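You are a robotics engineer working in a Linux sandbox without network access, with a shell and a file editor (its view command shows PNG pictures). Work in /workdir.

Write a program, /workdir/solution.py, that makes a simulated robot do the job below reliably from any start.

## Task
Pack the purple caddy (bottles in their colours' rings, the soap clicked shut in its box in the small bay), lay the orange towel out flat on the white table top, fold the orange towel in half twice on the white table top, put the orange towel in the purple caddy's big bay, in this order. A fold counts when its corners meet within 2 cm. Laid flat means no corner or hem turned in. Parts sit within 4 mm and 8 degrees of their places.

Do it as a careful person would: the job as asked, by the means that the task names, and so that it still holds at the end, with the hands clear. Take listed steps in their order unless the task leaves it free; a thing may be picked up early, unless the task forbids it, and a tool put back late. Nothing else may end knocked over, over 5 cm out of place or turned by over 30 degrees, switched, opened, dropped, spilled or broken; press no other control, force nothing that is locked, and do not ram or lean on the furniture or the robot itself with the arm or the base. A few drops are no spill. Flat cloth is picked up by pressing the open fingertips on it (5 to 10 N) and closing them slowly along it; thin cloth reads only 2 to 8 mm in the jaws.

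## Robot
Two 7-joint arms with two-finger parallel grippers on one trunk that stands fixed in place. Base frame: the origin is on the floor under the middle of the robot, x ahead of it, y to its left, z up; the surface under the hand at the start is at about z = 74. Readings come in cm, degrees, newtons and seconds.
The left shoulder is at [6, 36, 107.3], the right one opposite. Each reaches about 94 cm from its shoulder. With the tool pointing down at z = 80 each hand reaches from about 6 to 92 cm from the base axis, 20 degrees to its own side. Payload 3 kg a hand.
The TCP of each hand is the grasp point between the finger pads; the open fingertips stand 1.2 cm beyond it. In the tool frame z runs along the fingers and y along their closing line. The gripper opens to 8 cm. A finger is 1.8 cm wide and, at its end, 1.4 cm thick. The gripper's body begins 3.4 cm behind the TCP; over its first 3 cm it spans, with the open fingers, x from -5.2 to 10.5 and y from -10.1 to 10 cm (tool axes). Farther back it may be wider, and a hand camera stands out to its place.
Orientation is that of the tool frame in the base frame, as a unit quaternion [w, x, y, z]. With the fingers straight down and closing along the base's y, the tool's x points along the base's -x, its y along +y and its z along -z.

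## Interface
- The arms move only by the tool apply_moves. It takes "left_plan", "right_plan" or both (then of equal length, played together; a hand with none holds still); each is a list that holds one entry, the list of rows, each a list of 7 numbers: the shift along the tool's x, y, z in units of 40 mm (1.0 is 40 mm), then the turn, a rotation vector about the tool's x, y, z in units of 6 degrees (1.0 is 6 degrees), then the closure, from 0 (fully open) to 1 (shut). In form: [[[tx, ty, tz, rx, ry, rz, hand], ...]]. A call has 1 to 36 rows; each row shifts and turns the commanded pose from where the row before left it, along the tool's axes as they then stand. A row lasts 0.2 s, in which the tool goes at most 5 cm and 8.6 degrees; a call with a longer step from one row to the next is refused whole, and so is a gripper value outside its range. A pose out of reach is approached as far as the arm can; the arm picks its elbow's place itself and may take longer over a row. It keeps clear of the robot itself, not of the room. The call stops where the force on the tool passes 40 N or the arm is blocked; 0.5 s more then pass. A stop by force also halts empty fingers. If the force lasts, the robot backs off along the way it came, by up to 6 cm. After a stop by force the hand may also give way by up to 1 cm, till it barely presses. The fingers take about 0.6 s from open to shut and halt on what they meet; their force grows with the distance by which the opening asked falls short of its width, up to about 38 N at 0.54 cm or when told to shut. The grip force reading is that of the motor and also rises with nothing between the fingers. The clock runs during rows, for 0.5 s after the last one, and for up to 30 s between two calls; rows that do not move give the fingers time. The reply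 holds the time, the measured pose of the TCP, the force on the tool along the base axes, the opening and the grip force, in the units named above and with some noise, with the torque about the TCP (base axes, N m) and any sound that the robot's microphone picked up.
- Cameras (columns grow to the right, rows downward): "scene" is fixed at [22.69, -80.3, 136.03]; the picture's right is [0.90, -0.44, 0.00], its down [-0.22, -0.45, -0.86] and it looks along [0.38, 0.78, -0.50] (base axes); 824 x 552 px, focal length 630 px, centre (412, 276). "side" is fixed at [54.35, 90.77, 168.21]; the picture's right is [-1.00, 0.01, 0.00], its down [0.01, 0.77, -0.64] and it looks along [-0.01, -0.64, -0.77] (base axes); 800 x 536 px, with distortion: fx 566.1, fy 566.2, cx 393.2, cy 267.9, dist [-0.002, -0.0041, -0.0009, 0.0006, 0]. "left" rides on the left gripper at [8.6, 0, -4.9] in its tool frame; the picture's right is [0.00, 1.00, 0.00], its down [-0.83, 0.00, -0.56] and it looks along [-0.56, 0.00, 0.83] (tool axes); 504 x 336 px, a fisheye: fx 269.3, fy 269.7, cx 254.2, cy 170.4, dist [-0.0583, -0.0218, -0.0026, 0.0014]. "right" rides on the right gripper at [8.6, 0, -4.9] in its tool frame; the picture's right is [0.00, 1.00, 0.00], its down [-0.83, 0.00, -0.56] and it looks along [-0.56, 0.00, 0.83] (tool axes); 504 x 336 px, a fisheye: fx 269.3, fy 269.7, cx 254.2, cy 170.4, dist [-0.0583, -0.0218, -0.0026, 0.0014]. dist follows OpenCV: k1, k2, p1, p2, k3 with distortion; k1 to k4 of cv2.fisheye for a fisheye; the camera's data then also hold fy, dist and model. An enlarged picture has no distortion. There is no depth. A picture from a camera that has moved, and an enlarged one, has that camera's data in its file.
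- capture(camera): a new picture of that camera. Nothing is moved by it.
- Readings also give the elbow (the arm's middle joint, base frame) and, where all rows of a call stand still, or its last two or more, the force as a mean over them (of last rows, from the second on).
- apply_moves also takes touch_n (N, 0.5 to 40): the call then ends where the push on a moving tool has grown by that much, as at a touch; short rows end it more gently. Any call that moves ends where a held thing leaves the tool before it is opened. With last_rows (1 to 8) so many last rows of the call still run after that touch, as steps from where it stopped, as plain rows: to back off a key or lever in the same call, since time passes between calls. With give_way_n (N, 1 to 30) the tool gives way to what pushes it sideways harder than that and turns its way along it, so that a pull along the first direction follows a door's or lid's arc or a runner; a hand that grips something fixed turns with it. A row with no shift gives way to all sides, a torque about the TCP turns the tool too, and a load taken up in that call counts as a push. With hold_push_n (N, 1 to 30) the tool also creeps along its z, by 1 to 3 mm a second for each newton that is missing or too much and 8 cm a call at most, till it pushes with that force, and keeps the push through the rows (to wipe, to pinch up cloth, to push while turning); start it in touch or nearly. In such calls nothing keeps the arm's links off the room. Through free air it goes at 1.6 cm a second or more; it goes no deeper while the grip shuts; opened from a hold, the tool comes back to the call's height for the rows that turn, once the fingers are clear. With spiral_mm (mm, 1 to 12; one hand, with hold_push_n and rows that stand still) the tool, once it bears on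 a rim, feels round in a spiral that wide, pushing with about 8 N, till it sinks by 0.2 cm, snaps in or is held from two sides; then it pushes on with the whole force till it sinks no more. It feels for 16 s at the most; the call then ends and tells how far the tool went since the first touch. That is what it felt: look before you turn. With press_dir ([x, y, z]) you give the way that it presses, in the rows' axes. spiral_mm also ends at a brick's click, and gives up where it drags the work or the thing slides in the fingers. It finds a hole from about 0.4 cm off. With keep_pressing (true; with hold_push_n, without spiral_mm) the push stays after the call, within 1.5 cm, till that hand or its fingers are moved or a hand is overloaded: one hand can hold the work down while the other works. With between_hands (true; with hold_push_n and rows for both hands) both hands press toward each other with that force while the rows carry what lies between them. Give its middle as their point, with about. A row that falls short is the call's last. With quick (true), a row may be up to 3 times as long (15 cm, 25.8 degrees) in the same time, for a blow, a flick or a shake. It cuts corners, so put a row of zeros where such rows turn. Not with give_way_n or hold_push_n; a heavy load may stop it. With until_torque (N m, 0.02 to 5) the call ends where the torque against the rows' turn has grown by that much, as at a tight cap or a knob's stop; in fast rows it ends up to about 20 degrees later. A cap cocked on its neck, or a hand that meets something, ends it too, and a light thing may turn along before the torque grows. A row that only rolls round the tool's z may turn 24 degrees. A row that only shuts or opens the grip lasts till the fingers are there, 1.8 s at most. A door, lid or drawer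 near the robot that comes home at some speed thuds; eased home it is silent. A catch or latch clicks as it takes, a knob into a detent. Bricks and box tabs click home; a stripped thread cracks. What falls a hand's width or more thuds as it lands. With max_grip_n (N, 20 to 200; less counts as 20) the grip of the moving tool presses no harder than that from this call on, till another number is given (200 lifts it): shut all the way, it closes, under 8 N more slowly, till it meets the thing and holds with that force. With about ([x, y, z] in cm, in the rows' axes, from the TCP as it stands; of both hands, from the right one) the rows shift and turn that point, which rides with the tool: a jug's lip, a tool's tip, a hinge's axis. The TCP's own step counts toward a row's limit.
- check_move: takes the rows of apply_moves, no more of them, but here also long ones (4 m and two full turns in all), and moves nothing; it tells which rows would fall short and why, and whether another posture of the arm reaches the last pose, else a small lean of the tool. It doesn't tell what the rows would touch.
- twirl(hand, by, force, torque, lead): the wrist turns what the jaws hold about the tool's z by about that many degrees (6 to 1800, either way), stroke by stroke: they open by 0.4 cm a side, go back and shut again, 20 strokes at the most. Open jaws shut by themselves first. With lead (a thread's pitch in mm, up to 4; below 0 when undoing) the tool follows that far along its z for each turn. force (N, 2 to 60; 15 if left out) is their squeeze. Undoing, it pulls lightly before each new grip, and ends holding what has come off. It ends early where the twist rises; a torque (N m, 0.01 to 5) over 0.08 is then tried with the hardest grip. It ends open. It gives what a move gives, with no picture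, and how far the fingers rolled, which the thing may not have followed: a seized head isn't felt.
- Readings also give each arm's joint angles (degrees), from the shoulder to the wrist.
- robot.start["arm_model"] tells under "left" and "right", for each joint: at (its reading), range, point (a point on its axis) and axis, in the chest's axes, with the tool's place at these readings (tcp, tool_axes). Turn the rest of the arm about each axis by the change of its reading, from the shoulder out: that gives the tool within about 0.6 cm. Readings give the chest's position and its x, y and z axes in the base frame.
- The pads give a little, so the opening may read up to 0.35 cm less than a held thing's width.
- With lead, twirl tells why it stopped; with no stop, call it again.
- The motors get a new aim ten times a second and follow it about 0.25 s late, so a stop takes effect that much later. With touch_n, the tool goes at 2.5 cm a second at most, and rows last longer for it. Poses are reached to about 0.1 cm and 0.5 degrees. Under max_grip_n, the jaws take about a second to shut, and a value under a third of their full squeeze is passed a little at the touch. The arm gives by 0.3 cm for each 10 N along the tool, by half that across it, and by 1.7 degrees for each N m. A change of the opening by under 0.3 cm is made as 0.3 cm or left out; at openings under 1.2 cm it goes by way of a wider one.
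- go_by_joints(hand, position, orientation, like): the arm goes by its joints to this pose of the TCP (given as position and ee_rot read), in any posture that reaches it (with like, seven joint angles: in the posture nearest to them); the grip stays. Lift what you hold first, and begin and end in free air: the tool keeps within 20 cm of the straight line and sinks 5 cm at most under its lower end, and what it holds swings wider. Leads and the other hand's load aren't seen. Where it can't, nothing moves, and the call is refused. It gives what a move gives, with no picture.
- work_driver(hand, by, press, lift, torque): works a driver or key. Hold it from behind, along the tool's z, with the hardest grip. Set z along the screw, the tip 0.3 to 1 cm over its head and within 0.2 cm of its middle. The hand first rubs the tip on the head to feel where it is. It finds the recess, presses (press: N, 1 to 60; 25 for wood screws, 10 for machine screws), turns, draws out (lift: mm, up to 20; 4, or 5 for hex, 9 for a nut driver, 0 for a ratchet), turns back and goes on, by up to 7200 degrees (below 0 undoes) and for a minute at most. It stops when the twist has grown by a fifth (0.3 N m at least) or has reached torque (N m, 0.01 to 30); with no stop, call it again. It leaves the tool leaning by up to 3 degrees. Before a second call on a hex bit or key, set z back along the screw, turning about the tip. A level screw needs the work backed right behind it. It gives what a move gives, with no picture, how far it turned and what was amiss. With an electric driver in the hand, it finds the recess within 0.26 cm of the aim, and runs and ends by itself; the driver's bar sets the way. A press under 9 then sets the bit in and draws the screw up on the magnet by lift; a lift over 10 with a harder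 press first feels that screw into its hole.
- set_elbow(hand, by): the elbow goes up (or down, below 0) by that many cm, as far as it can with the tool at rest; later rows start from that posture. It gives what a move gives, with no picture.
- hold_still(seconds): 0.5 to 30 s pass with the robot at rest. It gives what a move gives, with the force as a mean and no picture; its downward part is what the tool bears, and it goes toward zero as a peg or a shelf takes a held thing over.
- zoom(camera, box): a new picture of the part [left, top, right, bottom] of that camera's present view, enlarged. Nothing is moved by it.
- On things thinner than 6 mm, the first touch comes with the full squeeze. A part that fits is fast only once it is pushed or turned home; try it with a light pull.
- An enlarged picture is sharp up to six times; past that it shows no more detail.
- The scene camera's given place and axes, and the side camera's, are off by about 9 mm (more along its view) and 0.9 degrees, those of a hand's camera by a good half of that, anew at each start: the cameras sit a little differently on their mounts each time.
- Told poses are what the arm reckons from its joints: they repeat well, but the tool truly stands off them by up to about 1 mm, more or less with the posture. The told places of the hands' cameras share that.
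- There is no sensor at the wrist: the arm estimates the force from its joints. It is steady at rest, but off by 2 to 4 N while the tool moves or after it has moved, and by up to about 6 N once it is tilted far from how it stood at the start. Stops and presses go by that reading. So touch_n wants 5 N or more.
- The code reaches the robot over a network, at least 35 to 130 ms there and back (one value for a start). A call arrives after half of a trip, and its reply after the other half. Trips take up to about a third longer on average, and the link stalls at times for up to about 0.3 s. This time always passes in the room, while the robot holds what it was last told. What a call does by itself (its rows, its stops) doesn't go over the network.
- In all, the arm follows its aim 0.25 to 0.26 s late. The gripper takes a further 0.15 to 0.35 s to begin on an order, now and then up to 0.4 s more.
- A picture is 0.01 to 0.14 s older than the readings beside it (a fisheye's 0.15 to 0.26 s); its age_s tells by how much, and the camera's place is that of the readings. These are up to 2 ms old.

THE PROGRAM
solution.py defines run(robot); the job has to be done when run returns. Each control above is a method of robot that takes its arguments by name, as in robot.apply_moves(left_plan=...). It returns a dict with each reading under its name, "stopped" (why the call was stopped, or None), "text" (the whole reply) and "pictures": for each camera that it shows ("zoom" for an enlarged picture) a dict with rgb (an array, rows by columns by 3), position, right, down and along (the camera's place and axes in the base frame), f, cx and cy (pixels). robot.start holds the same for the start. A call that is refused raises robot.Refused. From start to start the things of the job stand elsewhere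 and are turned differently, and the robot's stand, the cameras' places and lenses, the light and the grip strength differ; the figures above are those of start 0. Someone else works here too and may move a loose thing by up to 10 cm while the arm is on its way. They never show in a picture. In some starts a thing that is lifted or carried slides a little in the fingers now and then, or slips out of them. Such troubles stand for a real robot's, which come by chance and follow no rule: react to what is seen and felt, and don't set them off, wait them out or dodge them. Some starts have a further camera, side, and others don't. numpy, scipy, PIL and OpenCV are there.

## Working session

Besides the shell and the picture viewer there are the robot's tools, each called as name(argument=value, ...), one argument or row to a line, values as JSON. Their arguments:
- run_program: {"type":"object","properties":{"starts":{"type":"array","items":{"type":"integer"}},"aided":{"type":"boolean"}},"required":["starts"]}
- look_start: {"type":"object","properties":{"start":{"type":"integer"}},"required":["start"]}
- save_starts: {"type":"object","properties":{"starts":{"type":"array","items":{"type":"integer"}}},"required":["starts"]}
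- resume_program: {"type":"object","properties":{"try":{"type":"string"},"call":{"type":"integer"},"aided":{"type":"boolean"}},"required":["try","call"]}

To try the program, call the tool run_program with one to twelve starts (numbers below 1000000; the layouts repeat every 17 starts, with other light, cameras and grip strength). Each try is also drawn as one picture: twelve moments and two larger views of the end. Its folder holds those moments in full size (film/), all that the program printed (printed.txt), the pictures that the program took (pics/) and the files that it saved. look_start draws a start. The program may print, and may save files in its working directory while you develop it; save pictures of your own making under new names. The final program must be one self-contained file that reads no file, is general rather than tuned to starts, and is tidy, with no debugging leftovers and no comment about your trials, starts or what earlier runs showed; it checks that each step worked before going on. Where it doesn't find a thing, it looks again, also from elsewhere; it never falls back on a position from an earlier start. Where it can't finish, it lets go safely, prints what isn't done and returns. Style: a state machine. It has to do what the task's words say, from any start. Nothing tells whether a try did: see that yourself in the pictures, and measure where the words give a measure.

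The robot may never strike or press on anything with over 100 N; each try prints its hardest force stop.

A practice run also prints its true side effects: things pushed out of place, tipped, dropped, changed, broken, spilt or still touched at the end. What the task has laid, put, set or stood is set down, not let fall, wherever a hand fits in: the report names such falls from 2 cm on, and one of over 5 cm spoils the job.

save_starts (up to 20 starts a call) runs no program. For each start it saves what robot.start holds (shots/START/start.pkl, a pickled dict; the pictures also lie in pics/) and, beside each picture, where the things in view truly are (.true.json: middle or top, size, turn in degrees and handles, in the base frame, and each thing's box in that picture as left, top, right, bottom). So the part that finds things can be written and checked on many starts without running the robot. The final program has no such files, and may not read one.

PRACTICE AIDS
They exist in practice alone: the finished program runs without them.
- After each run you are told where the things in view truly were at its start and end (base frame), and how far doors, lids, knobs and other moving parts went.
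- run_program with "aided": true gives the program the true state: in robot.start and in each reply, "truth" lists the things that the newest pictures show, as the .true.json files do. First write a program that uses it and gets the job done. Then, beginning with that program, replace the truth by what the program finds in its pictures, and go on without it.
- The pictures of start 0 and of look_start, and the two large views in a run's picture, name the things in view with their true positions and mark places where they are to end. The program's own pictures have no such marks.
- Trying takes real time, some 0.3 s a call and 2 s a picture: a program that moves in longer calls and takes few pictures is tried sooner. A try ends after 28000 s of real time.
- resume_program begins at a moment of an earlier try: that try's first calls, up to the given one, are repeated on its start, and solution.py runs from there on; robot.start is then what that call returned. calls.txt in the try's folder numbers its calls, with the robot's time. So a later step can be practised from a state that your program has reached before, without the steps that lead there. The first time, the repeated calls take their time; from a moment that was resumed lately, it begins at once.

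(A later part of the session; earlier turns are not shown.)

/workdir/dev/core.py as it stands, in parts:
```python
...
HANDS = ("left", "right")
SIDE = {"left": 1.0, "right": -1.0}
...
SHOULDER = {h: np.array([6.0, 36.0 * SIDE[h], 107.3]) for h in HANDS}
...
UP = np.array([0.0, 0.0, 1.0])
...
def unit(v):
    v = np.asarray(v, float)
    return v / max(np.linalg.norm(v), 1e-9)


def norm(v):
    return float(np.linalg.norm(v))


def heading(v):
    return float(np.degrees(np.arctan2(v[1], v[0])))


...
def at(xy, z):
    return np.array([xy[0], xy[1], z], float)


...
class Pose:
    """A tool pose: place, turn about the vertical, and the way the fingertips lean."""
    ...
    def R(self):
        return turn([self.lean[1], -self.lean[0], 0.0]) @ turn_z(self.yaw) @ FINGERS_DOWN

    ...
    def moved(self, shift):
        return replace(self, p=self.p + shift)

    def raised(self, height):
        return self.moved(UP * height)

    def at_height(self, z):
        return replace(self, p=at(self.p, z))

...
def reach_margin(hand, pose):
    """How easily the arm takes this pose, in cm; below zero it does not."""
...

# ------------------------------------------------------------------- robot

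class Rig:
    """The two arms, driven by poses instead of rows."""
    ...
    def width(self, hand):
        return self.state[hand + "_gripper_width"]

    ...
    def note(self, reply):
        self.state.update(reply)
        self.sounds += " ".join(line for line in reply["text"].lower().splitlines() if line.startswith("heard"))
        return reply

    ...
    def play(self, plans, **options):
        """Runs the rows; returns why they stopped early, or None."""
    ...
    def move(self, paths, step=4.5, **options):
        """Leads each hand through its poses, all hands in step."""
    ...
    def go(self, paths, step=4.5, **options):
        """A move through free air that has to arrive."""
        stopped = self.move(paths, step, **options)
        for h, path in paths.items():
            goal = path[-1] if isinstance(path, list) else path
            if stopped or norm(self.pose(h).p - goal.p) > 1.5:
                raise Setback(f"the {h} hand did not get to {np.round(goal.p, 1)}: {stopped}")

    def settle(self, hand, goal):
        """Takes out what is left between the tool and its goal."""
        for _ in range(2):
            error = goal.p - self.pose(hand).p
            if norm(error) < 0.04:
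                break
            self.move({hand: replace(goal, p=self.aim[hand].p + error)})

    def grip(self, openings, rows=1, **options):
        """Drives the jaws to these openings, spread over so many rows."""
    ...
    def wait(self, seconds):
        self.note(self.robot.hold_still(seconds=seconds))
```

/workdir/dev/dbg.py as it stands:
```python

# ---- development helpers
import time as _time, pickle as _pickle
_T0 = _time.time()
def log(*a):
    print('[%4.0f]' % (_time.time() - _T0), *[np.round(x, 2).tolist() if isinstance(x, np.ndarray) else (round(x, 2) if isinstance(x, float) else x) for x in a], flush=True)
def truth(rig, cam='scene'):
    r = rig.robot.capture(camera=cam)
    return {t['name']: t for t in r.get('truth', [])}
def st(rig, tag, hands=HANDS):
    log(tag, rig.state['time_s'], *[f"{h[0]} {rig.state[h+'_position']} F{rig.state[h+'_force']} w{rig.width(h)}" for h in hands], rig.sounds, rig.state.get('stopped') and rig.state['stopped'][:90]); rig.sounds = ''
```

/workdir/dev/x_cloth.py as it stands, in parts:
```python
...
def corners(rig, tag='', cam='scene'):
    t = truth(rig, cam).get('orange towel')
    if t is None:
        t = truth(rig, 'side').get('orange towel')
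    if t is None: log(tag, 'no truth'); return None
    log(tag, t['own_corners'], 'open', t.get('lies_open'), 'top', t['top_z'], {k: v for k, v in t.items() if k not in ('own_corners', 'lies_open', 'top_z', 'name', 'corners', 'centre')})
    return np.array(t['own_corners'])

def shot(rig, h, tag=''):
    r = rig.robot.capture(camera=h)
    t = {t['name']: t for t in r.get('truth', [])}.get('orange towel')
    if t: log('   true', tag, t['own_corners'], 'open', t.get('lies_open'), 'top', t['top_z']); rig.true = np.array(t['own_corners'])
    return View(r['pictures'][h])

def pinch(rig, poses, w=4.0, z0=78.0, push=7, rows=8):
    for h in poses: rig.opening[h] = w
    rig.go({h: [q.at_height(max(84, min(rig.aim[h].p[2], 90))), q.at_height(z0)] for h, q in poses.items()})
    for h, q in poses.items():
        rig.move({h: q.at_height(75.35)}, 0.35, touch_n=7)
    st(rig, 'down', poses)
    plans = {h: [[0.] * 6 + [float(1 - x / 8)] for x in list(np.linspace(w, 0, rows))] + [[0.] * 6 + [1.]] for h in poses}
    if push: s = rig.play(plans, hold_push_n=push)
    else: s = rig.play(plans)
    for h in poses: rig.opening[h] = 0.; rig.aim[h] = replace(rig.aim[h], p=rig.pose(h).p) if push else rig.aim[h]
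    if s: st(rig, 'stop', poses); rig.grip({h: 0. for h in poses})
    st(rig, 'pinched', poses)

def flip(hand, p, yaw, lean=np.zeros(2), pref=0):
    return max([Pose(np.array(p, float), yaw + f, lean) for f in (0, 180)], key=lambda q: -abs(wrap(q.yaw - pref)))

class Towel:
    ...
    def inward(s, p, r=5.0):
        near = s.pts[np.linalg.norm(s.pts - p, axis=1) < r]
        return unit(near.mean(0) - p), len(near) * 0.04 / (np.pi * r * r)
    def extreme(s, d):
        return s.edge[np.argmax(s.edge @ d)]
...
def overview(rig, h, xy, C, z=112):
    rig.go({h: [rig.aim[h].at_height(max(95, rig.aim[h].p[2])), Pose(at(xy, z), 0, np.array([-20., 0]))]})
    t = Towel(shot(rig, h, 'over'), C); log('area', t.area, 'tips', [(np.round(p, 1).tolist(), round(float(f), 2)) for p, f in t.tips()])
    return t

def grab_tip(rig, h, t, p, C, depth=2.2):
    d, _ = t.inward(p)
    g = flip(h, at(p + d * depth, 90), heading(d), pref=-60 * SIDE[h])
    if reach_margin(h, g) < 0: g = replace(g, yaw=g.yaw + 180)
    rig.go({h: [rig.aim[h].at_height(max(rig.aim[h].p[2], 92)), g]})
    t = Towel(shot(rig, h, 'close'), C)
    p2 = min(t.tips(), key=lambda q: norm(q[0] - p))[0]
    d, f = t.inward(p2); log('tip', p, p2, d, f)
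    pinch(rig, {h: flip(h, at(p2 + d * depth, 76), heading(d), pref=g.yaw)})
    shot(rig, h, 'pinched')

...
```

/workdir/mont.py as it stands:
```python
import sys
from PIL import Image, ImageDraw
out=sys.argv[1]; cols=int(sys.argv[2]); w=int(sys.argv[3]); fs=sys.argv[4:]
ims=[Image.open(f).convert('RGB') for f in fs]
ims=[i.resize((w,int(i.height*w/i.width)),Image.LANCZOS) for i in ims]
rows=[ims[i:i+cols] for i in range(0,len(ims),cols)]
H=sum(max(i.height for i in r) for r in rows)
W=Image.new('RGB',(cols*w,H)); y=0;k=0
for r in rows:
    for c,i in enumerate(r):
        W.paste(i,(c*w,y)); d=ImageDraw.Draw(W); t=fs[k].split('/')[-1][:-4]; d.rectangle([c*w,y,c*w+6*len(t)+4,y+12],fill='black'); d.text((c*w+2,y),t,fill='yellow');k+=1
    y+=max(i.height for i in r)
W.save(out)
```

View /tmp/m.png

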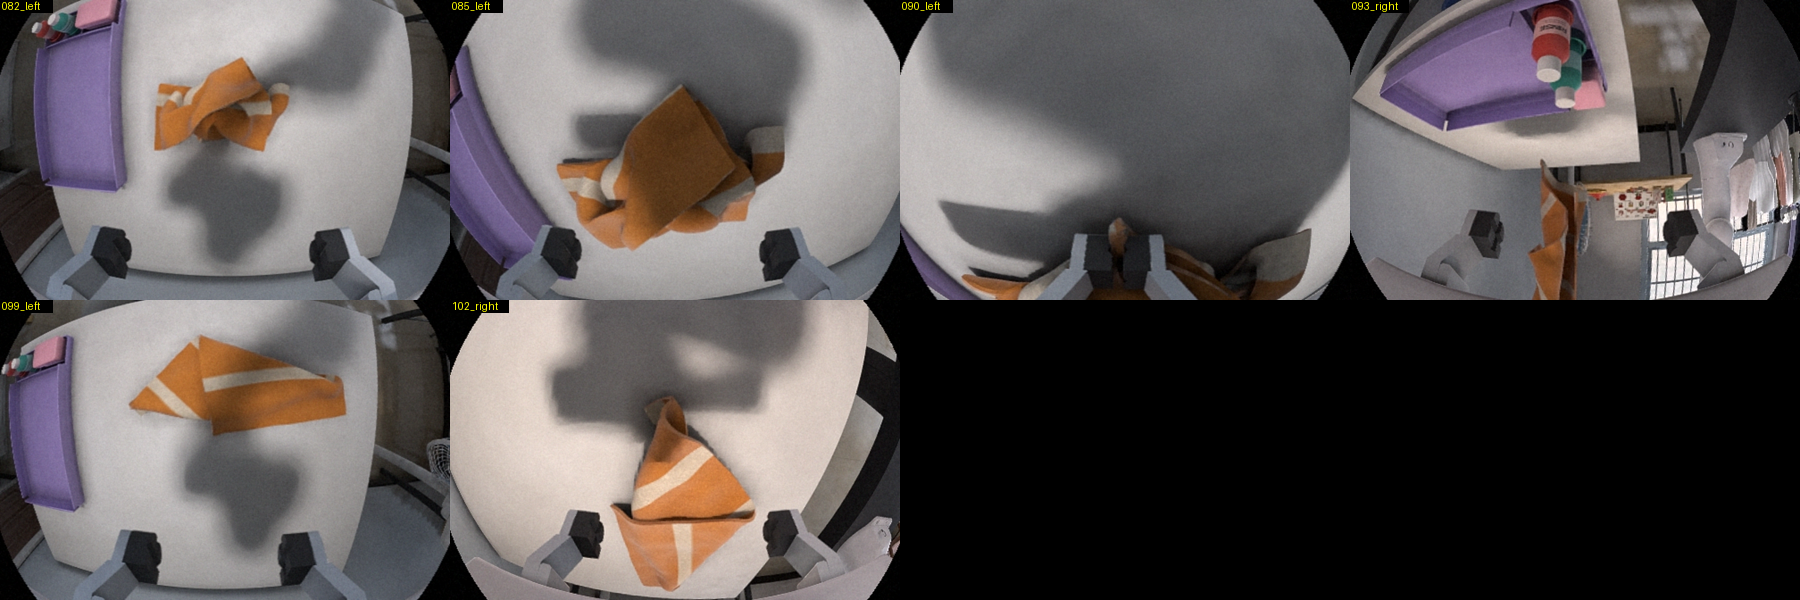

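```bash
cd /workdir; D=runs/007_start0; tail -4 $D/calls.txt; ls $D/film; python3 mont.py /tmp/m.png 3 600 $(ls $D/film/*.png | tail -3); cat $D/pics/102_right.json
```

```text
78 144.9 s apply_moves
79 148.6 s apply_moves
80 148.8 s capture
81 150.3 s apply_moves
00_105s.png
01_105s.png
02_105s.png
03_112s.png
04_126s.png
05_126s.png
06_132s.png
07_132s.png
08_141s.png
09_150s.png
10_150s.png
11_150s.png
{"position": [55.61, -0.39, 94.82], "right": [-0.9927, -0.1202, -0.0015], "down": [-0.1002, 0.8204, 0.5629], "along": [-0.0663, 0.5591, -0.8265], "f": 269.3, "cx": 254.2, "cy": 170.4, "fy": 269.7, "dist": [-0.0583, -0.0218, -0.0026, 0.0014], "model": "fisheye", "age_s": 0.243}
```

View /tmp/m.png

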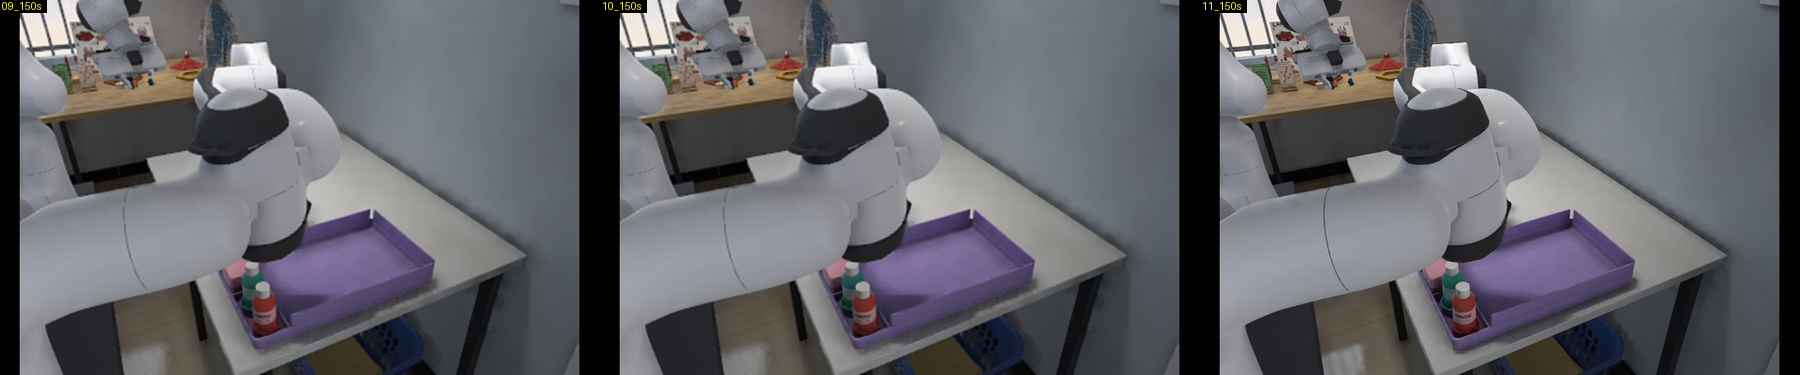

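```bash
cd /workdir && python3 - <<'E'
s=open('dev/core.py').read()
s=s.replace('''    def settle(self, hand, goal):''','''    def swivel(self, hand):
        """How far the elbow has swung away from its highest place, in degrees."""
        pose = self.pose(hand)
        z = pose.R[:, 2]
        back = SHOULDER[hand] - (pose.p - 20.7 * z)
        axis = unit(back - 8.8 * unit(back - (back @ z) * z))
        elbow = np.array(self.state[hand + "_elbow"]) - SHOULDER[hand]
        top, now = (unit(v - (v @ axis) * axis) for v in (UP, elbow))
        return float(np.degrees(np.arccos(np.clip(top @ now, -1.0, 1.0))))

    def raise_elbow(self, hand):
        if self.swivel(hand) > 28.0:
            self.note(self.robot.set_elbow(hand=hand, by=30.0))

    def settle(self, hand, goal):''')
s=s.replace('''

# ------------------------------------------------------------------- robot''','''

def leaned_out(hand, p, yaw, least=2.0):
    """A pose at p for carrying cloth: fingers down, or leaned away from the shoulder to get there."""
    away = unit((np.asarray(p) - SHOULDER[hand])[:2])
    poses = [Pose(np.array(p, float), yaw, away * angle) for angle in range(0, 50, 5)]
    return next((q for q in poses if reach_margin(hand, q) >= least), poses[-1])


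# ------------------------------------------------------------------- robot''')
open('dev/core.py','w').write(s)
s=open('dev/dbg.py').read()
s=s.replace('''w{rig.width(h)}"''','''w{rig.width(h)} sw{rig.swivel(h):.0f}"''')
open('dev/dbg.py','w').write(s)
E
cat dev/core.py dev/view.py dev/dbg.py dev/x_cloth.py - > solution.py <<'E'

def run(robot):
    rig = Rig(robot); C = np.array([58., -20.]); X = 50.
    st(rig, 'start')
    rig.raise_elbow('left'); st(rig, 'elb'); rig.raise_elbow('right'); st(rig, 'elb')
    rig.go({'left': Pose(np.array([36., 52, 104])), 'right': Pose(np.array([50., -10, 104]))})
    rig.raise_elbow('left'); rig.raise_elbow('right'); st(rig, 'elb')
    t = overview(rig, 'right', [55, 0], C, 108)
    grab_tip(rig, 'right', t, t.extreme([0, -1]), C)
    L = lambda h, x, y, z, yaw: leaned_out(h, [x, y, z], yaw)
    rig.go({'right': [rig.aim['right'].moved([0, 5, 15]), L('right', 42, C[1] + 50, 130, 90)]}); rig.wait(1)
    st(rig, 'up'); corners(rig, 'hang')
    rig.go({'right': [L('right', 42, C[1] + 50, 125, 90), L('right', X, C[1] + 8, 102, 90)]}, 3); st(rig, 'dragged')
    t = overview(rig, 'left', [X+8, C[1] + 52], C, 105)
    grab_tip(rig, 'left', t, t.extreme([0, 1]), C)
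    mid = C[1] + 45
    rig.go({'left': Pose(np.array([X-8, mid + 24, 108]), -90), 'right': Pose(np.array([X-8, mid - 24, 108]), 90)}, 3); rig.wait(1)
    st(rig, 'stretched'); corners(rig, 'hang', 'side'); corners(rig, 'hang', 'scene')
    rig.go({'left': [Pose(np.array([X-12, mid + 24, 102]), -90), Pose(np.array([X+22, mid + 24, 78]), -90)], 'right': [Pose(np.array([X-12, mid - 24, 102]), 90), Pose(np.array([X+22, mid - 24, 78]), 90)]}, 3)
    corners(rig, 'laid', 'side')
    rig.grip({'left': 5})
    t = overview(rig, 'left', [X+14, mid+8], C)
E
```

```text
(no output)
```

resume_program(
  try="007_start0",
  call=78,
  aided=true,
)

```text
start 0: the program ran to its end; ended at 210 s after 31 calls; force stops 0; side effects: bc towel is still touched; picture: runs/008_start0/film.png
truly, at the start (base frame, cm): soap box middle [48.9, 44.8, 75.8], turned 101.0 degrees; soap bar middle [59.1, 49.7, 75.7], turned 12.0 degrees; shampoo bottle middle [39.5, 53.9, 79.5], turned -143.0 degrees; rinse bottle middle [40.2, 32.2, 79.5], turned 154.0 degrees; soap box lid middle [60.2, 36.6, 75.3], turned 179.0 degrees; orange towel middle [62.9, 10.8, 76.5], its own corners [[58.4, 23.5, 75.6], [63.6, 11.7, 74.3], [70.8, -1.9, 74.3], [59.1, 18.1, 79.2]], 24% lying open; white table top top [68.5, 12.5, 74.0], turned -90.0 degrees; purple caddy's big bay top [61.4, -20.0, 74.5], turned -90.0 degrees; bath caddy middle [58.0, -20.0, 76.9], turned -90.0 degrees
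truly, at the end (base frame, cm): soap box middle [41.2, -13.8, 76.3], turned 90.0 degrees; shampoo bottle middle [41.7, -21.9, 80.0], turned 127.0 degrees; rinse bottle middle [41.4, -28.1, 80.0], turned -26.0 degrees; soap box lid middle [41.2, -13.9, 79.0], turned 90.0 degrees; orange towel middle [57.5, 3.3, 75.9], its own corners [[51.9, 1.4, 76.6], [72.3, -0.3, 76.7], [41.1, -3.5, 74.4], [56.3, 15.0, 74.3]], 33% lying open; white table top top [68.5, 12.5, 74.0], turned -90.0 degrees; purple caddy's big bay top [61.4, -20.0, 74.5], turned -90.0 degrees; bath caddy middle [58.0, -20.0, 76.9], turned -90.0 degrees
truly, parts that move: floor fan vanes turns from 0 (shut) to 180 (open) degrees: 0 at the start, 0 to 0 on the way, 0 at the end
ea 429.72 tips [([55.8, 7.9], 0.21), ([50.2, 47.7], 0.28), ([61.6, 23.5], 0.29), ([57.0, 49.1], 0.31), ([43.4, 21.7], 0.35), ([48.8, 37.9], 0.41)]
[  78]    true close [[43.9, 20.9, 74.3], [58.2, 9.1, 74.4], [62.3, 23.1, 74.6], [57.7, 50.0, 74.3]] open 0.38 top 78.2
[  78] tip [55.2, 7.9] [56.0, 7.7] [-0.31, 0.95] 0.17
[  84] down 160.1 r [55.27, 9.81, 75.62] F[-0.5, -1.2, 5.2] w4.0 sw41  None
[  92] pinched 164.0 r [55.2, 9.81, 75.24] F[-1.2, -0.6, 7.3] w0.82 sw41  None
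[  93]    true pinched [[44.1, 20.4, 74.3], [56.0, 8.6, 74.2], [62.4, 23.0, 74.5], [57.6, 49.8, 74.3]] open 0.37 top 77.7
[ 110] up 169.9 l [36.05, 51.97, 103.95] F[0.6, -0.6, -0.2] w8.0 sw20 r [41.92, 29.93, 129.79] F[1.0, -0.8, -3.3] w0.75 sw37  None
[ 111] hang [[39.5, 37.2, 109.1], [42.5, 29.1, 128.4], [37.3, 25.4, 101.0], [43.5, 37.2, 88.1]] open 0.13 top 132.3 {}
[ 123] dragged 174.4 l [36.04, 51.95, 103.96] F[0.6, -1.3, 0.4] w8.0 sw20 r [50.12, -12.04, 101.77] F[0.0, 1.1, 0.7] w0.72 sw25  None
[ 133]    true over [[46.5, -6.4, 79.2], [50.4, -13.4, 100.7], [48.1, -5.6, 74.3], [51.4, 15.0, 74.3]] open 0.29 top 104.3
[ 133] area 326.36 tips [([39.8, -8.3], 0.29), ([50.8, 14.1], 0.29), ([57.0, -8.3], 0.29), ([41.2, 8.3], 0.41)]
[ 145]    true close [[46.5, -6.2, 79.2], [50.4, -13.4, 100.7], [48.1, -5.6, 74.3], [51.4, 15.0, 74.3]] open 0.29 top 104.3
[ 146] tip [50.8, 14.1] [51.2, 15.3] [-0.29, -0.96] 0.28
[ 158] down 186.3 l [50.68, 13.35, 75.62] F[0.7, -1.5, 2.4] w4.0 sw37  stopped in row 8 (left hand): the force on the tool changed by as much as was asked; the c
[ 175] pinched 193.3 l [50.67, 13.29, 75.61] F[-0.8, -0.6, 7.4] w0.0 sw37  None
[ 177]    true pinched [[46.3, -6.3, 79.2], [50.4, -13.4, 100.7], [48.1, -5.6, 74.3], [51.4, 15.3, 74.2]] open 0.28 top 104.3
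[ 191] stretched 199.1 l [41.88, 49.08, 107.78] F[0.9, -0.8, 0.9] w0.0 sw49 r [42.09, 0.9, 107.67] F[-0.6, 0.2, -0.3] w0.72 sw19  None
[ 192] hang [[39.2, 5.4, 84.8], [42.3, -0.5, 106.6], [37.0, -4.6, 77.1], [50.8, 15.2, 74.3]] open 0.19 top 110.2 {}
[ 194] hang [[39.2, 5.4, 84.8], [42.3, -0.5, 106.6], [37.0, -4.6, 77.1], [50.8, 15.2, 74.3]] open 0.18 top 110.2 {}
[ 208] laid [[51.8, 1.4, 76.6], [72.3, -0.2, 76.7], [41.1, -3.5, 74.4], [56.3, 15.0, 74.3]] open 0.33 top 80.3 {}
[ 220]    true over [[51.9, 1.4, 76.6], [72.3, -0.3, 76.7], [41.1, -3.5, 74.4], [56.3, 15.0, 74.3]] open 0.33 top 80.3
[ 221] area 413.56 tips [([53.4, -8.3], 0.25), ([74.0, -0.5], 0.26), ([40.4, -4.7], 0.27), ([55.4, 13.9], 0.28), ([70.0, 4.3], 0.38)]
```

```bash
cd /workdir; D=$(ls -d runs/* | tail -1); P=$D/pics; cut -c1-200 $D/printed.txt | head -14;  python3 mont.py /tmp/m.png 4 450 $(ls $P/*.png | tail -n +2 | tail -12)
```

```text
[  69] start 144.9 l [36.1, 57.14, 99.58] F[-0.3, -1.9, 0.4] w5.03 sw0 r [35.98, -36.04, 99.94] F[1.3, 0.2, -1.1] w8.0 sw61  None
[  69] elb 144.9 l [36.1, 57.14, 99.58] F[-0.3, -1.9, 0.4] w5.03 sw0 r [35.98, -36.04, 99.94] F[1.3, 0.2, -1.1] w8.0 sw61  None
[  70] elb 146.9 l [36.11, 57.16, 99.58] F[-1.4, -2.1, -0.7] w5.03 sw0 r [35.99, -36.01, 100.01] F[1.6, 1.2, -2.1] w8.0 sw16  None
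[  73] elb 149.8 l [36.04, 51.96, 103.96] F[0.2, -1.5, -0.6] w8.0 sw20 r [50.0, -9.95, 104.06] F[0.4, 0.3, -0.5] w8.0 sw5  None
[  75]    true over [[43.9, 20.9, 74.3], [58.2, 9.1, 74.4], [62.3, 23.1, 74.6], [57.7, 50.0, 74.3]] open 0.38 top 78.2
[  75] area 429.72 tips [([55.8, 7.9], 0.21), ([50.2, 47.7], 0.28), ([61.6, 23.5], 0.29), ([57.0, 49.1], 0.31), ([43.4, 21.7], 0.35), ([48.8, 37.9], 0.41)]
[  78]    true close [[43.9, 20.9, 74.3], [58.2, 9.1, 74.4], [62.3, 23.1, 74.6], [57.7, 50.0, 74.3]] open 0.38 top 78.2
[  78] tip [55.2, 7.9] [56.0, 7.7] [-0.31, 0.95] 0.17
[  84] down 160.1 r [55.27, 9.81, 75.62] F[-0.5, -1.2, 5.2] w4.0 sw41  None
[  92] pinched 164.0 r [55.2, 9.81, 75.24] F[-1.2, -0.6, 7.3] w0.82 sw41  None
[  93]    true pinched [[44.1, 20.4, 74.3], [56.0, 8.6, 74.2], [62.4, 23.0, 74.5], [57.6, 49.8, 74.3]] open 0.37 top 77.7
[ 110] up 169.9 l [36.05, 51.97, 103.95] F[0.6, -0.6, -0.2] w8.0 sw20 r [41.92, 29.93, 129.79] F[1.0, -0.8, -3.3] w0.75 sw37  None
[ 111] hang [[39.5, 37.2, 109.1], [42.5, 29.1, 128.4], [37.3, 25.4, 101.0], [43.5, 37.2, 88.1]] open 0.13 top 132.3 {}
[ 123] dragged 174.4 l [36.04, 51.95, 103.96] F[0.6, -1.3, 0.4] w8.0 sw20 r [50.12, -12.04, 101.77] F[0.0, 1.1, 0.7] w0.72 sw25  None
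```

View /tmp/m.png

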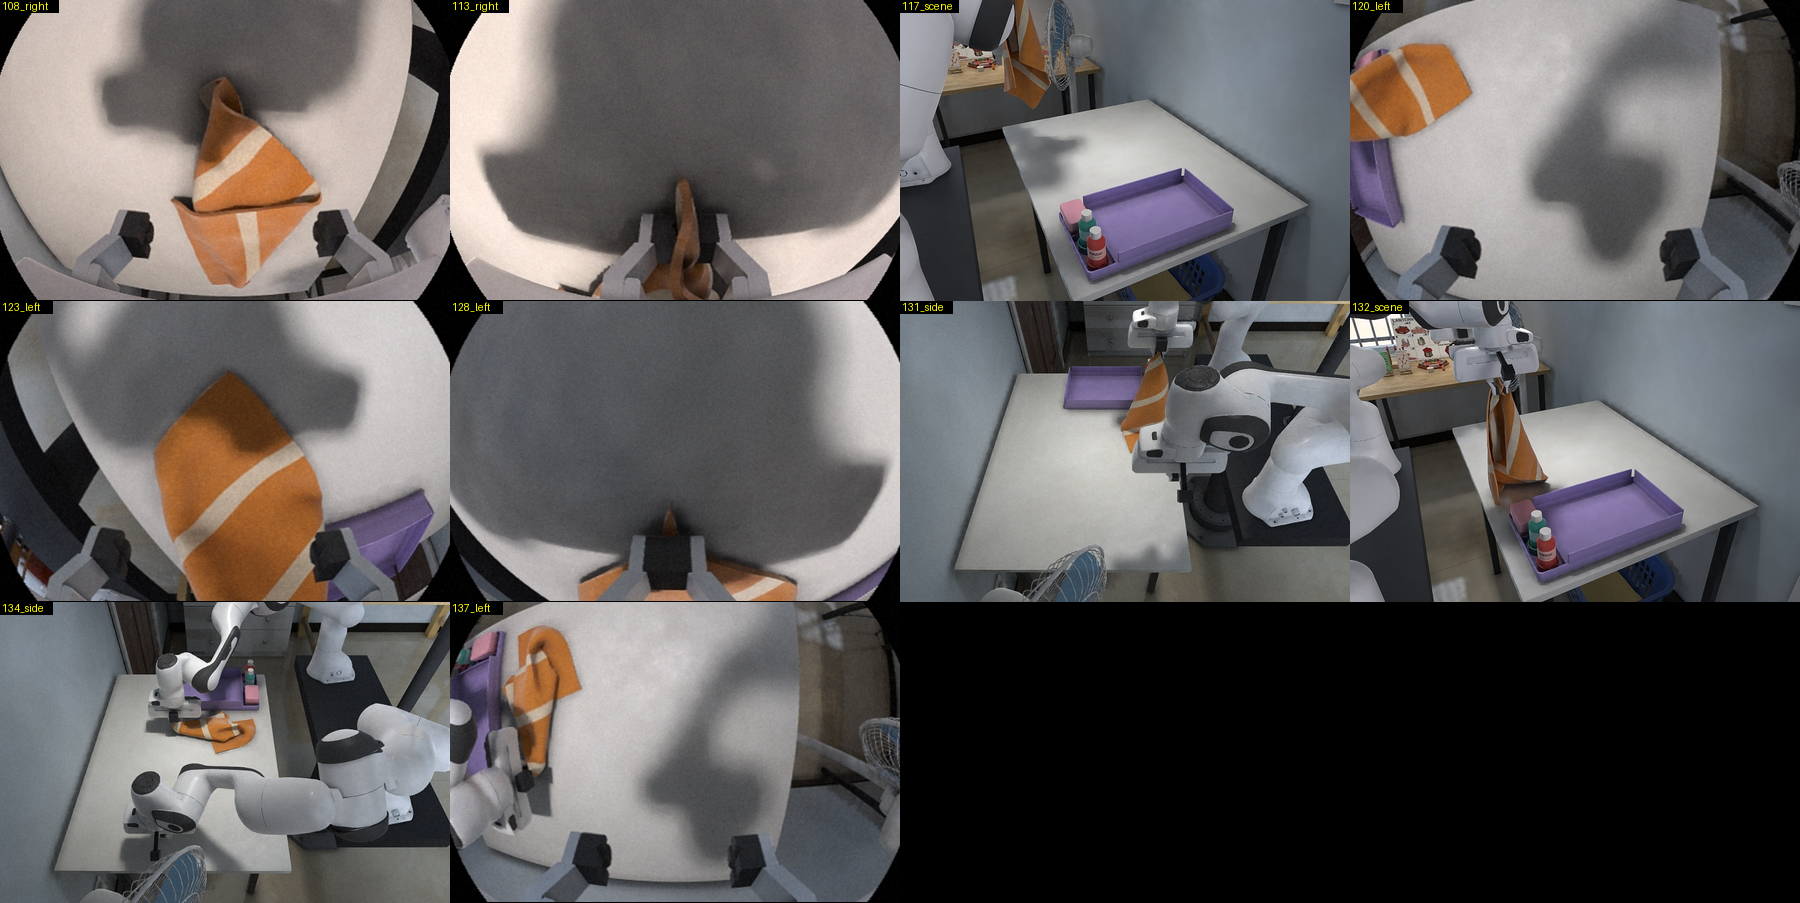

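```bash
cd /workdir; sed -n '92,104p' runs/008_start0/calls.txt | tr '\n' ';'; cat dev/core.py dev/view.py dev/dbg.py dev/x_cloth.py - > solution.py <<'E'

def run(robot):
    rig = Rig(robot); C = np.array([58., -20.]); X = 50.
    st(rig, 'start')
    rig.go({'right': Pose(np.array([52., -2, 92]), 90), 'left': Pose(np.array([50., 40, 100]), -90)})
    rig.go({'right': Pose(np.array([52., -6, 84]), 90)})
    p = np.array([51, 15.])
    for w, depth, push, rows in [(4, 4, 7, 8), (4, 4, 0, 8), (3, 3.3, 0, 6), (5, 4.5, 0, 8), (4, 3, 0, 8), (6, 4, 0, 4)]:
        rig.go({'left': Pose(at(p + [0, 2], 90), -90)}); rig.raise_elbow('left')
        t = Towel(shot(rig, 'left'), C); p = t.extreme([0, 1]); d, f = t.inward(p)
        log('VARIANT', w, depth, push, rows, p, d)
        pinch(rig, {'left': flip('left', at(p + d * depth, 76), heading(d), pref=-90)}, w=w, push=push, rows=rows)
        rig.move({'left': rig.aim['left'].moved([0, 1.5, 4])}, 1.5); st(rig, 'lifted', ['left'])
        shot(rig, 'left')
        rig.move({'left': rig.aim['left'].moved([0, 0, -3.3])}, 1.5)
        rig.grip({'left': w})
        rig.move({'left': rig.aim['left'].moved([0, 0, 6])})
E
```

```text
92 174.4 s apply_moves;93 177.4 s apply_moves;94 177.5 s capture;95 181.4 s apply_moves;96 181.5 s capture;97 184.0 s apply_moves;98 186.3 s apply_moves;99 193.3 s apply_moves;100 193.5 s capture;101 197.5 s apply_moves;102 199.1 s hold_still;103 199.2 s capture;104 199.3 s capture;
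```

resume_program(
  try="008_start0",
  call=96,
  aided=true,
)

```text
start 0: the program ran to its end; ended at 288 s after 62 calls; force stops 0; side effects: bc towel is still touched; picture: runs/009_start0/film.png
truly, at the start (base frame, cm): soap box middle [48.9, 44.8, 75.8], turned 101.0 degrees; soap bar middle [59.1, 49.7, 75.7], turned 12.0 degrees; shampoo bottle middle [39.5, 53.9, 79.5], turned -143.0 degrees; rinse bottle middle [40.2, 32.2, 79.5], turned 154.0 degrees; soap box lid middle [60.2, 36.6, 75.3], turned 179.0 degrees; orange towel middle [62.9, 10.8, 76.5], its own corners [[58.4, 23.5, 75.6], [63.6, 11.7, 74.3], [70.8, -1.9, 74.3], [59.1, 18.1, 79.2]], 24% lying open; white table top top [68.5, 12.5, 74.0], turned -90.0 degrees; purple caddy's big bay top [61.4, -20.0, 74.5], turned -90.0 degrees; bath caddy middle [58.0, -20.0, 76.9], turned -90.0 degrees
truly, at the end (base frame, cm): soap box middle [41.2, -13.8, 76.3], turned 90.0 degrees; shampoo bottle middle [41.7, -21.9, 80.0], turned 127.0 degrees; rinse bottle middle [41.4, -28.1, 80.0], turned -26.0 degrees; soap box lid middle [41.2, -13.9, 79.0], turned 90.0 degrees; orange towel middle [49.4, 4.7, 77.0], its own corners [[45.3, 2.9, 75.3], [52.2, -7.3, 82.9], [46.1, 0.8, 74.3], [49.2, 22.5, 74.5]], 31% lying open; white table top top [68.5, 12.5, 74.0], turned -90.0 degrees; purple caddy's big bay top [61.4, -20.0, 74.5], turned -90.0 degrees; bath caddy middle [58.0, -20.0, 76.9], turned -90.0 degrees
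truly, parts that move: floor fan vanes turns from 0 (shut) to 180 (open) degrees: 0 at the start, 0 to 0 on the way, 0 at the end
 [52.2, -7.3, 83.0], [48.1, -5.6, 74.4], [50.4, 15.6, 74.3]] open 0.28 top 86.6
[ 166]    true  [[47.2, -4.2, 75.4], [52.2, -7.3, 83.0], [48.1, -5.6, 74.4], [50.4, 15.6, 74.3]] open 0.28 top 86.6
[ 166] VARIANT 3 3.3 0 6 [49.8, 15.9] [-0.25, -0.97]
[ 175] down 228.8 l [48.97, 12.75, 75.67] F[-0.6, -0.3, 2.5] w3.0 sw33  stopped in row 8 (left hand): the force on the tool changed by as much as was asked; the c
[ 185] pinched 233.1 l [48.95, 12.71, 75.69] F[-0.5, -1.1, 3.2] w0.0 sw33  None
[ 187] lifted 234.3 l [48.93, 14.24, 79.6] F[0.2, -1.8, 0.4] w0.0 sw31  None
[ 188]    true  [[47.2, -4.1, 75.4], [52.2, -7.3, 83.0], [48.1, -5.5, 74.4], [50.0, 15.7, 74.3]] open 0.28 top 86.6
[ 200]    true  [[47.2, -4.1, 75.4], [52.2, -7.3, 83.0], [48.1, -5.5, 74.4], [50.0, 15.7, 74.3]] open 0.28 top 86.6
[ 200] VARIANT 5 4.5 0 8 [49.4, 16.1] [-0.23, -0.97]
[ 209] down 243.3 l [48.38, 11.78, 75.68] F[-0.8, -0.4, 3.8] w5.0 sw32  stopped in row 8 (left hand): the force on the tool changed by as much as was asked; the c
[ 221] pinched 248.8 l [48.39, 11.69, 75.63] F[-1.7, -0.7, 3.8] w0.4 sw32  None
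[ 225] lifted 250.0 l [48.33, 13.25, 79.55] F[0.9, -1.2, -0.5] w0.4 sw29  None
[ 226]    true  [[46.5, -1.8, 75.3], [52.2, -7.3, 82.9], [47.4, -3.5, 74.3], [50.1, 16.9, 78.9]] open 0.26 top 86.6
[ 238]    true  [[46.5, -1.8, 75.3], [52.2, -7.3, 82.9], [47.4, -3.5, 74.3], [49.8, 17.9, 74.3]] open 0.28 top 86.6
[ 238] VARIANT 4 3 0 8 [49.2, 18.3] [-0.25, -0.97]
[ 250] down 259.5 l [48.38, 15.34, 75.62] F[-0.1, -1.7, 3.4] w4.03 sw30  stopped in row 8 (left hand): the force on the tool changed by as much as was asked; the c
[ 261] pinched 264.3 l [48.38, 15.32, 75.62] F[0.1, -1.3, 2.8] w0.33 sw30  None
[ 265] lifted 265.6 l [48.39, 16.92, 79.6] F[0.4, -0.4, -1.7] w0.28 sw27  None
[ 266]    true  [[46.0, 0.6, 75.3], [52.2, -7.3, 82.9], [46.8, -1.3, 74.3], [50.1, 18.7, 78.7]] open 0.28 top 86.5
[ 279]    true  [[46.0, 0.6, 75.3], [52.2, -7.3, 82.9], [46.8, -1.3, 74.3], [49.5, 20.1, 74.6]] open 0.29 top 86.5
[ 279] VARIANT 6 4 0 4 [48.8, 20.3] [-0.26, -0.97]
[ 292] down 274.6 l [47.78, 16.39, 75.68] F[-0.7, -1.6, 3.5] w5.97 sw28  stopped in row 8 (left hand): the force on the tool changed by as much as was asked; the c
[ 315] pinched 283.2 l [47.8, 16.41, 75.68] F[1.4, -1.4, 3.0] w0.42 sw28  None
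[ 319] lifted 284.5 l [47.78, 18.02, 79.58] F[-0.4, -1.3, 0.7] w0.42 sw25  None
[ 320]    true  [[45.3, 2.9, 75.3], [52.2, -7.3, 82.9], [46.1, 0.8, 74.3], [49.6, 20.5, 80.5]] open 0.28 top 86.6
```

```bash
cd /workdir; D=$(ls -d runs/* | tail -1); P=$D/pics; cut -c1-130 $D/printed.txt | head -24;  python3 mont.py /tmp/m.png 4 400 $(ls $P/*.png | tail -n +2 | tail -12)
```

```text
[  64] start 181.5 l [50.11, 12.01, 89.7] F[1.4, -2.0, 0.7] w8.0 sw31 r [50.17, -12.0, 101.79] F[-0.3, 0.4, 0.2] w0.72 sw25  None
[  81]    true  [[47.3, -4.2, 75.4], [52.2, -7.5, 82.9], [48.1, -5.6, 74.3], [51.3, 14.9, 74.3]] open 0.28 top 86.5
[  81] VARIANT 4 4 7 8 [50.8, 15.1] [-0.26, -0.97]
[  92] down 191.6 l [49.97, 11.27, 75.69] F[-0.8, -0.6, 3.5] w4.0 sw37  stopped in row 8 (left hand): the force on the tool change
[ 107] pinched 198.6 l [49.94, 11.2, 75.63] F[1.4, -0.4, 7.1] w0.0 sw36  None
[ 110] lifted 199.8 l [49.86, 12.78, 79.37] F[1.9, 0.5, 0.5] w0.0 sw34  None
[ 111]    true  [[47.2, -4.2, 75.4], [52.2, -7.3, 83.0], [48.1, -5.6, 74.4], [51.3, 15.3, 74.3]] open 0.28 top 86.6
[ 122]    true  [[47.2, -4.2, 75.4], [52.2, -7.3, 83.0], [48.1, -5.6, 74.4], [51.3, 15.3, 74.3]] open 0.28 top 86.6
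[ 122] VARIANT 4 4 0 8 [50.8, 15.7] [-0.31, -0.95]
[ 131] down 208.8 l [49.58, 11.9, 75.66] F[0.7, 0.4, 4.0] w4.0 sw35  stopped in row 8 (left hand): the force on the tool changed b
[ 150] pinched 217.9 l [49.58, 11.9, 75.65] F[-0.3, 0.2, 4.5] w0.17 sw35  None
[ 154] lifted 219.6 l [49.52, 13.47, 79.53] F[-0.4, -1.2, 0.5] w0.0 sw33  None
[ 155]    true  [[47.2, -4.2, 75.4], [52.2, -7.3, 83.0], [48.1, -5.6, 74.4], [50.4, 15.6, 74.3]] open 0.28 top 86.6
[ 166]    true  [[47.2, -4.2, 75.4], [52.2, -7.3, 83.0], [48.1, -5.6, 74.4], [50.4, 15.6, 74.3]] open 0.28 top 86.6
[ 166] VARIANT 3 3.3 0 6 [49.8, 15.9] [-0.25, -0.97]
[ 175] down 228.8 l [48.97, 12.75, 75.67] F[-0.6, -0.3, 2.5] w3.0 sw33  stopped in row 8 (left hand): the force on the tool change
[ 185] pinched 233.1 l [48.95, 12.71, 75.69] F[-0.5, -1.1, 3.2] w0.0 sw33  None
[ 187] lifted 234.3 l [48.93, 14.24, 79.6] F[0.2, -1.8, 0.4] w0.0 sw31  None
[ 188]    true  [[47.2, -4.1, 75.4], [52.2, -7.3, 83.0], [48.1, -5.5, 74.4], [50.0, 15.7, 74.3]] open 0.28 top 86.6
[ 200]    true  [[47.2, -4.1, 75.4], [52.2, -7.3, 83.0], [48.1, -5.5, 74.4], [50.0, 15.7, 74.3]] open 0.28 top 86.6
[ 200] VARIANT 5 4.5 0 8 [49.4, 16.1] [-0.23, -0.97]
[ 209] down 243.3 l [48.38, 11.78, 75.68] F[-0.8, -0.4, 3.8] w5.0 sw32  stopped in row 8 (left hand): the force on the tool change
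[ 221] pinched 248.8 l [48.39, 11.69, 75.63] F[-1.7, -0.7, 3.8] w0.4 sw32  None
[ 225] lifted 250.0 l [48.33, 13.25, 79.55] F[0.9, -1.2, -0.5] w0.4 sw29  None
```

View /tmp/m.png

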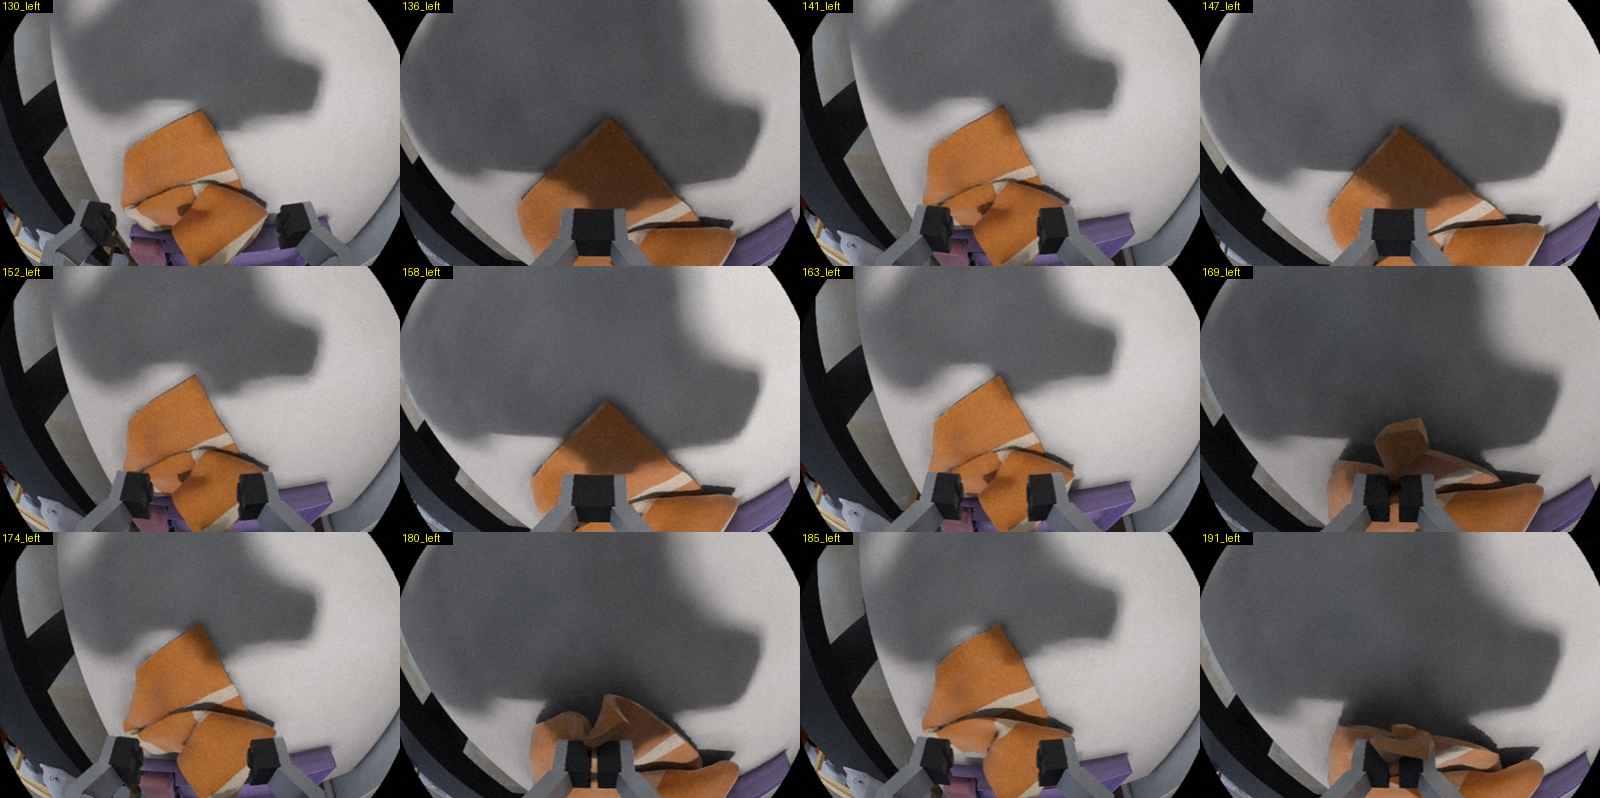

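```bash
cd /workdir; python3 - <<'E'
s=open('dev/x_cloth.py').read()
a=s.index('def pinch'); b=s.index('def flip')
s=s[:a]+'''def pinch(rig, poses, w=6.5, z0=77.5, rows=8, sink=0.25):
    for h in poses: rig.opening[h] = w
    rig.go({h: [q.at_height(max(82, min(rig.aim[h].p[2], 90))), q.at_height(z0)] for h, q in poses.items()})
    for h, q in poses.items():
        rig.move({h: q.at_height(75.35)}, 0.35, touch_n=7)
    st(rig, 'down', poses)
    plans = {}
    for h in poses:
        plans[h] = [[0, 0, sink / 4 if i == 0 else 0.002, 0, 0, 0, float(1 - x / 8)] for i, x in enumerate(np.linspace(w, 0, rows + 1))]+ [[0.] * 6 + [1.]]
    s = rig.play(plans)
    for h in poses: rig.opening[h] = 0.; rig.aim[h] = rig.aim[h].raised(-sink - 0.008 * rows)
    if s: st(rig, 'stop', poses); rig.grip({h: 0. for h in poses})
    st(rig, 'pinched', poses)

'''+s[b:]
s=s.replace("depth=2.2","depth=4.0")
open('dev/x_cloth.py','w').write(s)
E
cat dev/core.py dev/view.py dev/dbg.py dev/x_cloth.py - > solution.py <<'E'

def two(rig, x, z, mid, gap, step=3, **k):
    xs = np.atleast_1d(x); zs = np.atleast_1d(z)
    return rig.move({h: [Pose(np.array([a, mid + SIDE[h] * gap / 2, b], float), -90 * SIDE[h]) for a, b in zip(xs, zs)] for h in HANDS}, step, **k)

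def run(robot):
    rig = Rig(robot); C = np.array([58., -20.]); X = 50.
    rig.go({'left': Pose(at([49, 24], 90), -90)})
    t = Towel(shot(rig, 'left'), C); p = t.extreme([0, 1]); d, f = t.inward(p)
    pinch(rig, {'left': flip('left', at(p + d * 4, 76), heading(d), pref=-90)})
    mid = 20
    two(rig, 44, 106, mid, 34); st(rig, 'up')
    for gap in (38, 40, 42, 44, 46):
        s = two(rig, 44, 106, mid, gap, 0.5, touch_n=6); st(rig, f'gap {gap}')
        if s: break
    gap = norm(rig.pose('left').p - rig.pose('right').p) - 1
    corners(rig, 'hang', 'scene')
    two(rig, [38, 38, 70], [106, 98, 77], mid, gap); st(rig, 'laid')
    corners(rig, 'laid', 'side')
    rig.grip({'left': 6})
    t = overview(rig, 'left', [66, mid+8], C)
E
```

```text
(no output)
```

resume_program(
  try="009_start0",
  call=158,
  aided=true,
)

```text
start 0: the program ran to its end; ended at 320 s after 17 calls; force stops 0; side effects: bc towel is still touched; picture: runs/010_start0/film.png
truly, at the start (base frame, cm): soap box middle [48.9, 44.8, 75.8], turned 101.0 degrees; soap bar middle [59.1, 49.7, 75.7], turned 12.0 degrees; shampoo bottle middle [39.5, 53.9, 79.5], turned -143.0 degrees; rinse bottle middle [40.2, 32.2, 79.5], turned 154.0 degrees; soap box lid middle [60.2, 36.6, 75.3], turned 179.0 degrees; orange towel middle [62.9, 10.8, 76.5], its own corners [[58.4, 23.5, 75.6], [63.6, 11.7, 74.3], [70.8, -1.9, 74.3], [59.1, 18.1, 79.2]], 24% lying open; white table top top [68.5, 12.5, 74.0], turned -90.0 degrees; purple caddy's big bay top [61.4, -20.0, 74.5], turned -90.0 degrees; bath caddy middle [58.0, -20.0, 76.9], turned -90.0 degrees
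truly, at the end (base frame, cm): soap box middle [41.2, -13.8, 76.3], turned 90.0 degrees; shampoo bottle middle [41.7, -21.9, 80.0], turned 127.0 degrees; rinse bottle middle [41.4, -28.1, 80.0], turned -26.0 degrees; soap box lid middle [41.2, -13.9, 79.0], turned 90.0 degrees; orange towel middle [65.7, 17.5, 75.0], its own corners [[49.3, 7.3, 74.3], [70.1, -3.9, 75.8], [52.7, 27.7, 74.3], [74.1, 42.5, 75.3]], 54% lying open; white table top top [68.5, 12.5, 74.0], turned -90.0 degrees; purple caddy's big bay top [61.4, -20.0, 74.5], turned -90.0 degrees; bath caddy middle [58.0, -20.0, 76.9], turned -90.0 degrees
[ 283]    true  [[45.3, 2.9, 75.3], [52.1, -7.3, 82.9], [46.1, 0.8, 74.3], [49.2, 22.5, 74.5]] open 0.31 top 86.6
[ 295] down 294.4 l [47.5, 18.82, 75.63] F[-1.0, -1.1, 3.0] w6.45 sw24  stopped in row 7 (left hand): the force on the tool changed by as much as was asked; the c
[ 307] pinched 299.3 l [47.57, 18.75, 75.54] F[1.6, -3.2, 9.3] w0.45 sw24  None
[ 317] up 302.6 l [43.99, 37.01, 105.95] F[0.9, -1.6, -0.5] w0.45 sw26 r [43.96, 2.92, 106.05] F[0.5, 0.8, -0.8] w0.72 sw17  None
[ 321] gap 38 304.1 l [44.03, 39.04, 105.9] F[0.6, -0.9, -0.1] w0.45 sw25 r [43.95, 0.94, 106.03] F[0.3, 1.6, 0.1] w0.72 sw19  None
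[ 324] gap 40 305.1 l [44.02, 40.07, 105.85] F[1.6, -0.3, 1.3] w0.45 sw24 r [43.93, -0.04, 106.08] F[-0.3, 2.6, -0.8] w0.72 sw21  None
[ 326] gap 42 306.2 l [44.02, 41.03, 105.85] F[-0.4, -1.0, -0.2] w0.45 sw23 r [43.96, -1.07, 106.06] F[0.1, 3.5, -0.1] w0.72 sw22  None
[ 329] gap 44 307.2 l [44.0, 42.11, 105.82] F[0.5, -3.4, 0.3] w0.45 sw23 r [43.94, -1.98, 106.06] F[-0.4, 2.5, 0.0] w0.72 sw24  None
[ 331] gap 46 308.2 l [44.0, 42.99, 105.84] F[-0.2, -2.3, 0.1] w0.45 sw22 r [43.94, -2.98, 106.04] F[0.3, 4.4, -0.7] w0.72 sw25  None
[ 332] hang [[42.5, 7.3, 84.9], [44.1, -4.4, 104.9], [43.2, 27.2, 88.6], [45.1, 45.0, 107.3]] open 0.19 top 108.5 {}
[ 344] laid 313.5 l [69.92, 42.58, 76.87] F[0.2, -2.5, 0.0] w0.45 sw27 r [69.92, -2.5, 76.99] F[-0.4, 1.4, 0.5] w0.72 sw39  None
[ 345] laid [[49.3, 7.8, 74.3], [70.1, -3.9, 75.9], [52.6, 28.4, 74.3], [71.0, 44.5, 78.4]] open 0.53 top 79.5 {}
[ 358]    true over [[49.3, 7.3, 74.3], [70.1, -3.9, 75.8], [52.7, 27.7, 74.3], [74.1, 42.5, 75.3]] open 0.54 top 79.5
[ 358] area 638.0 tips [([68.8, -4.5], 0.15), ([73.6, 42.1], 0.17), ([52.2, 27.3], 0.28), ([49.8, 8.5], 0.28)]
```

```bash
cd /workdir; D=$(ls -d runs/* | tail -1); P=$D/pics; python3 mont.py /tmp/m.png 4 450 $(ls $P/*.png | tail -n +2 | tail -4)
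```

```text
(no output)
```

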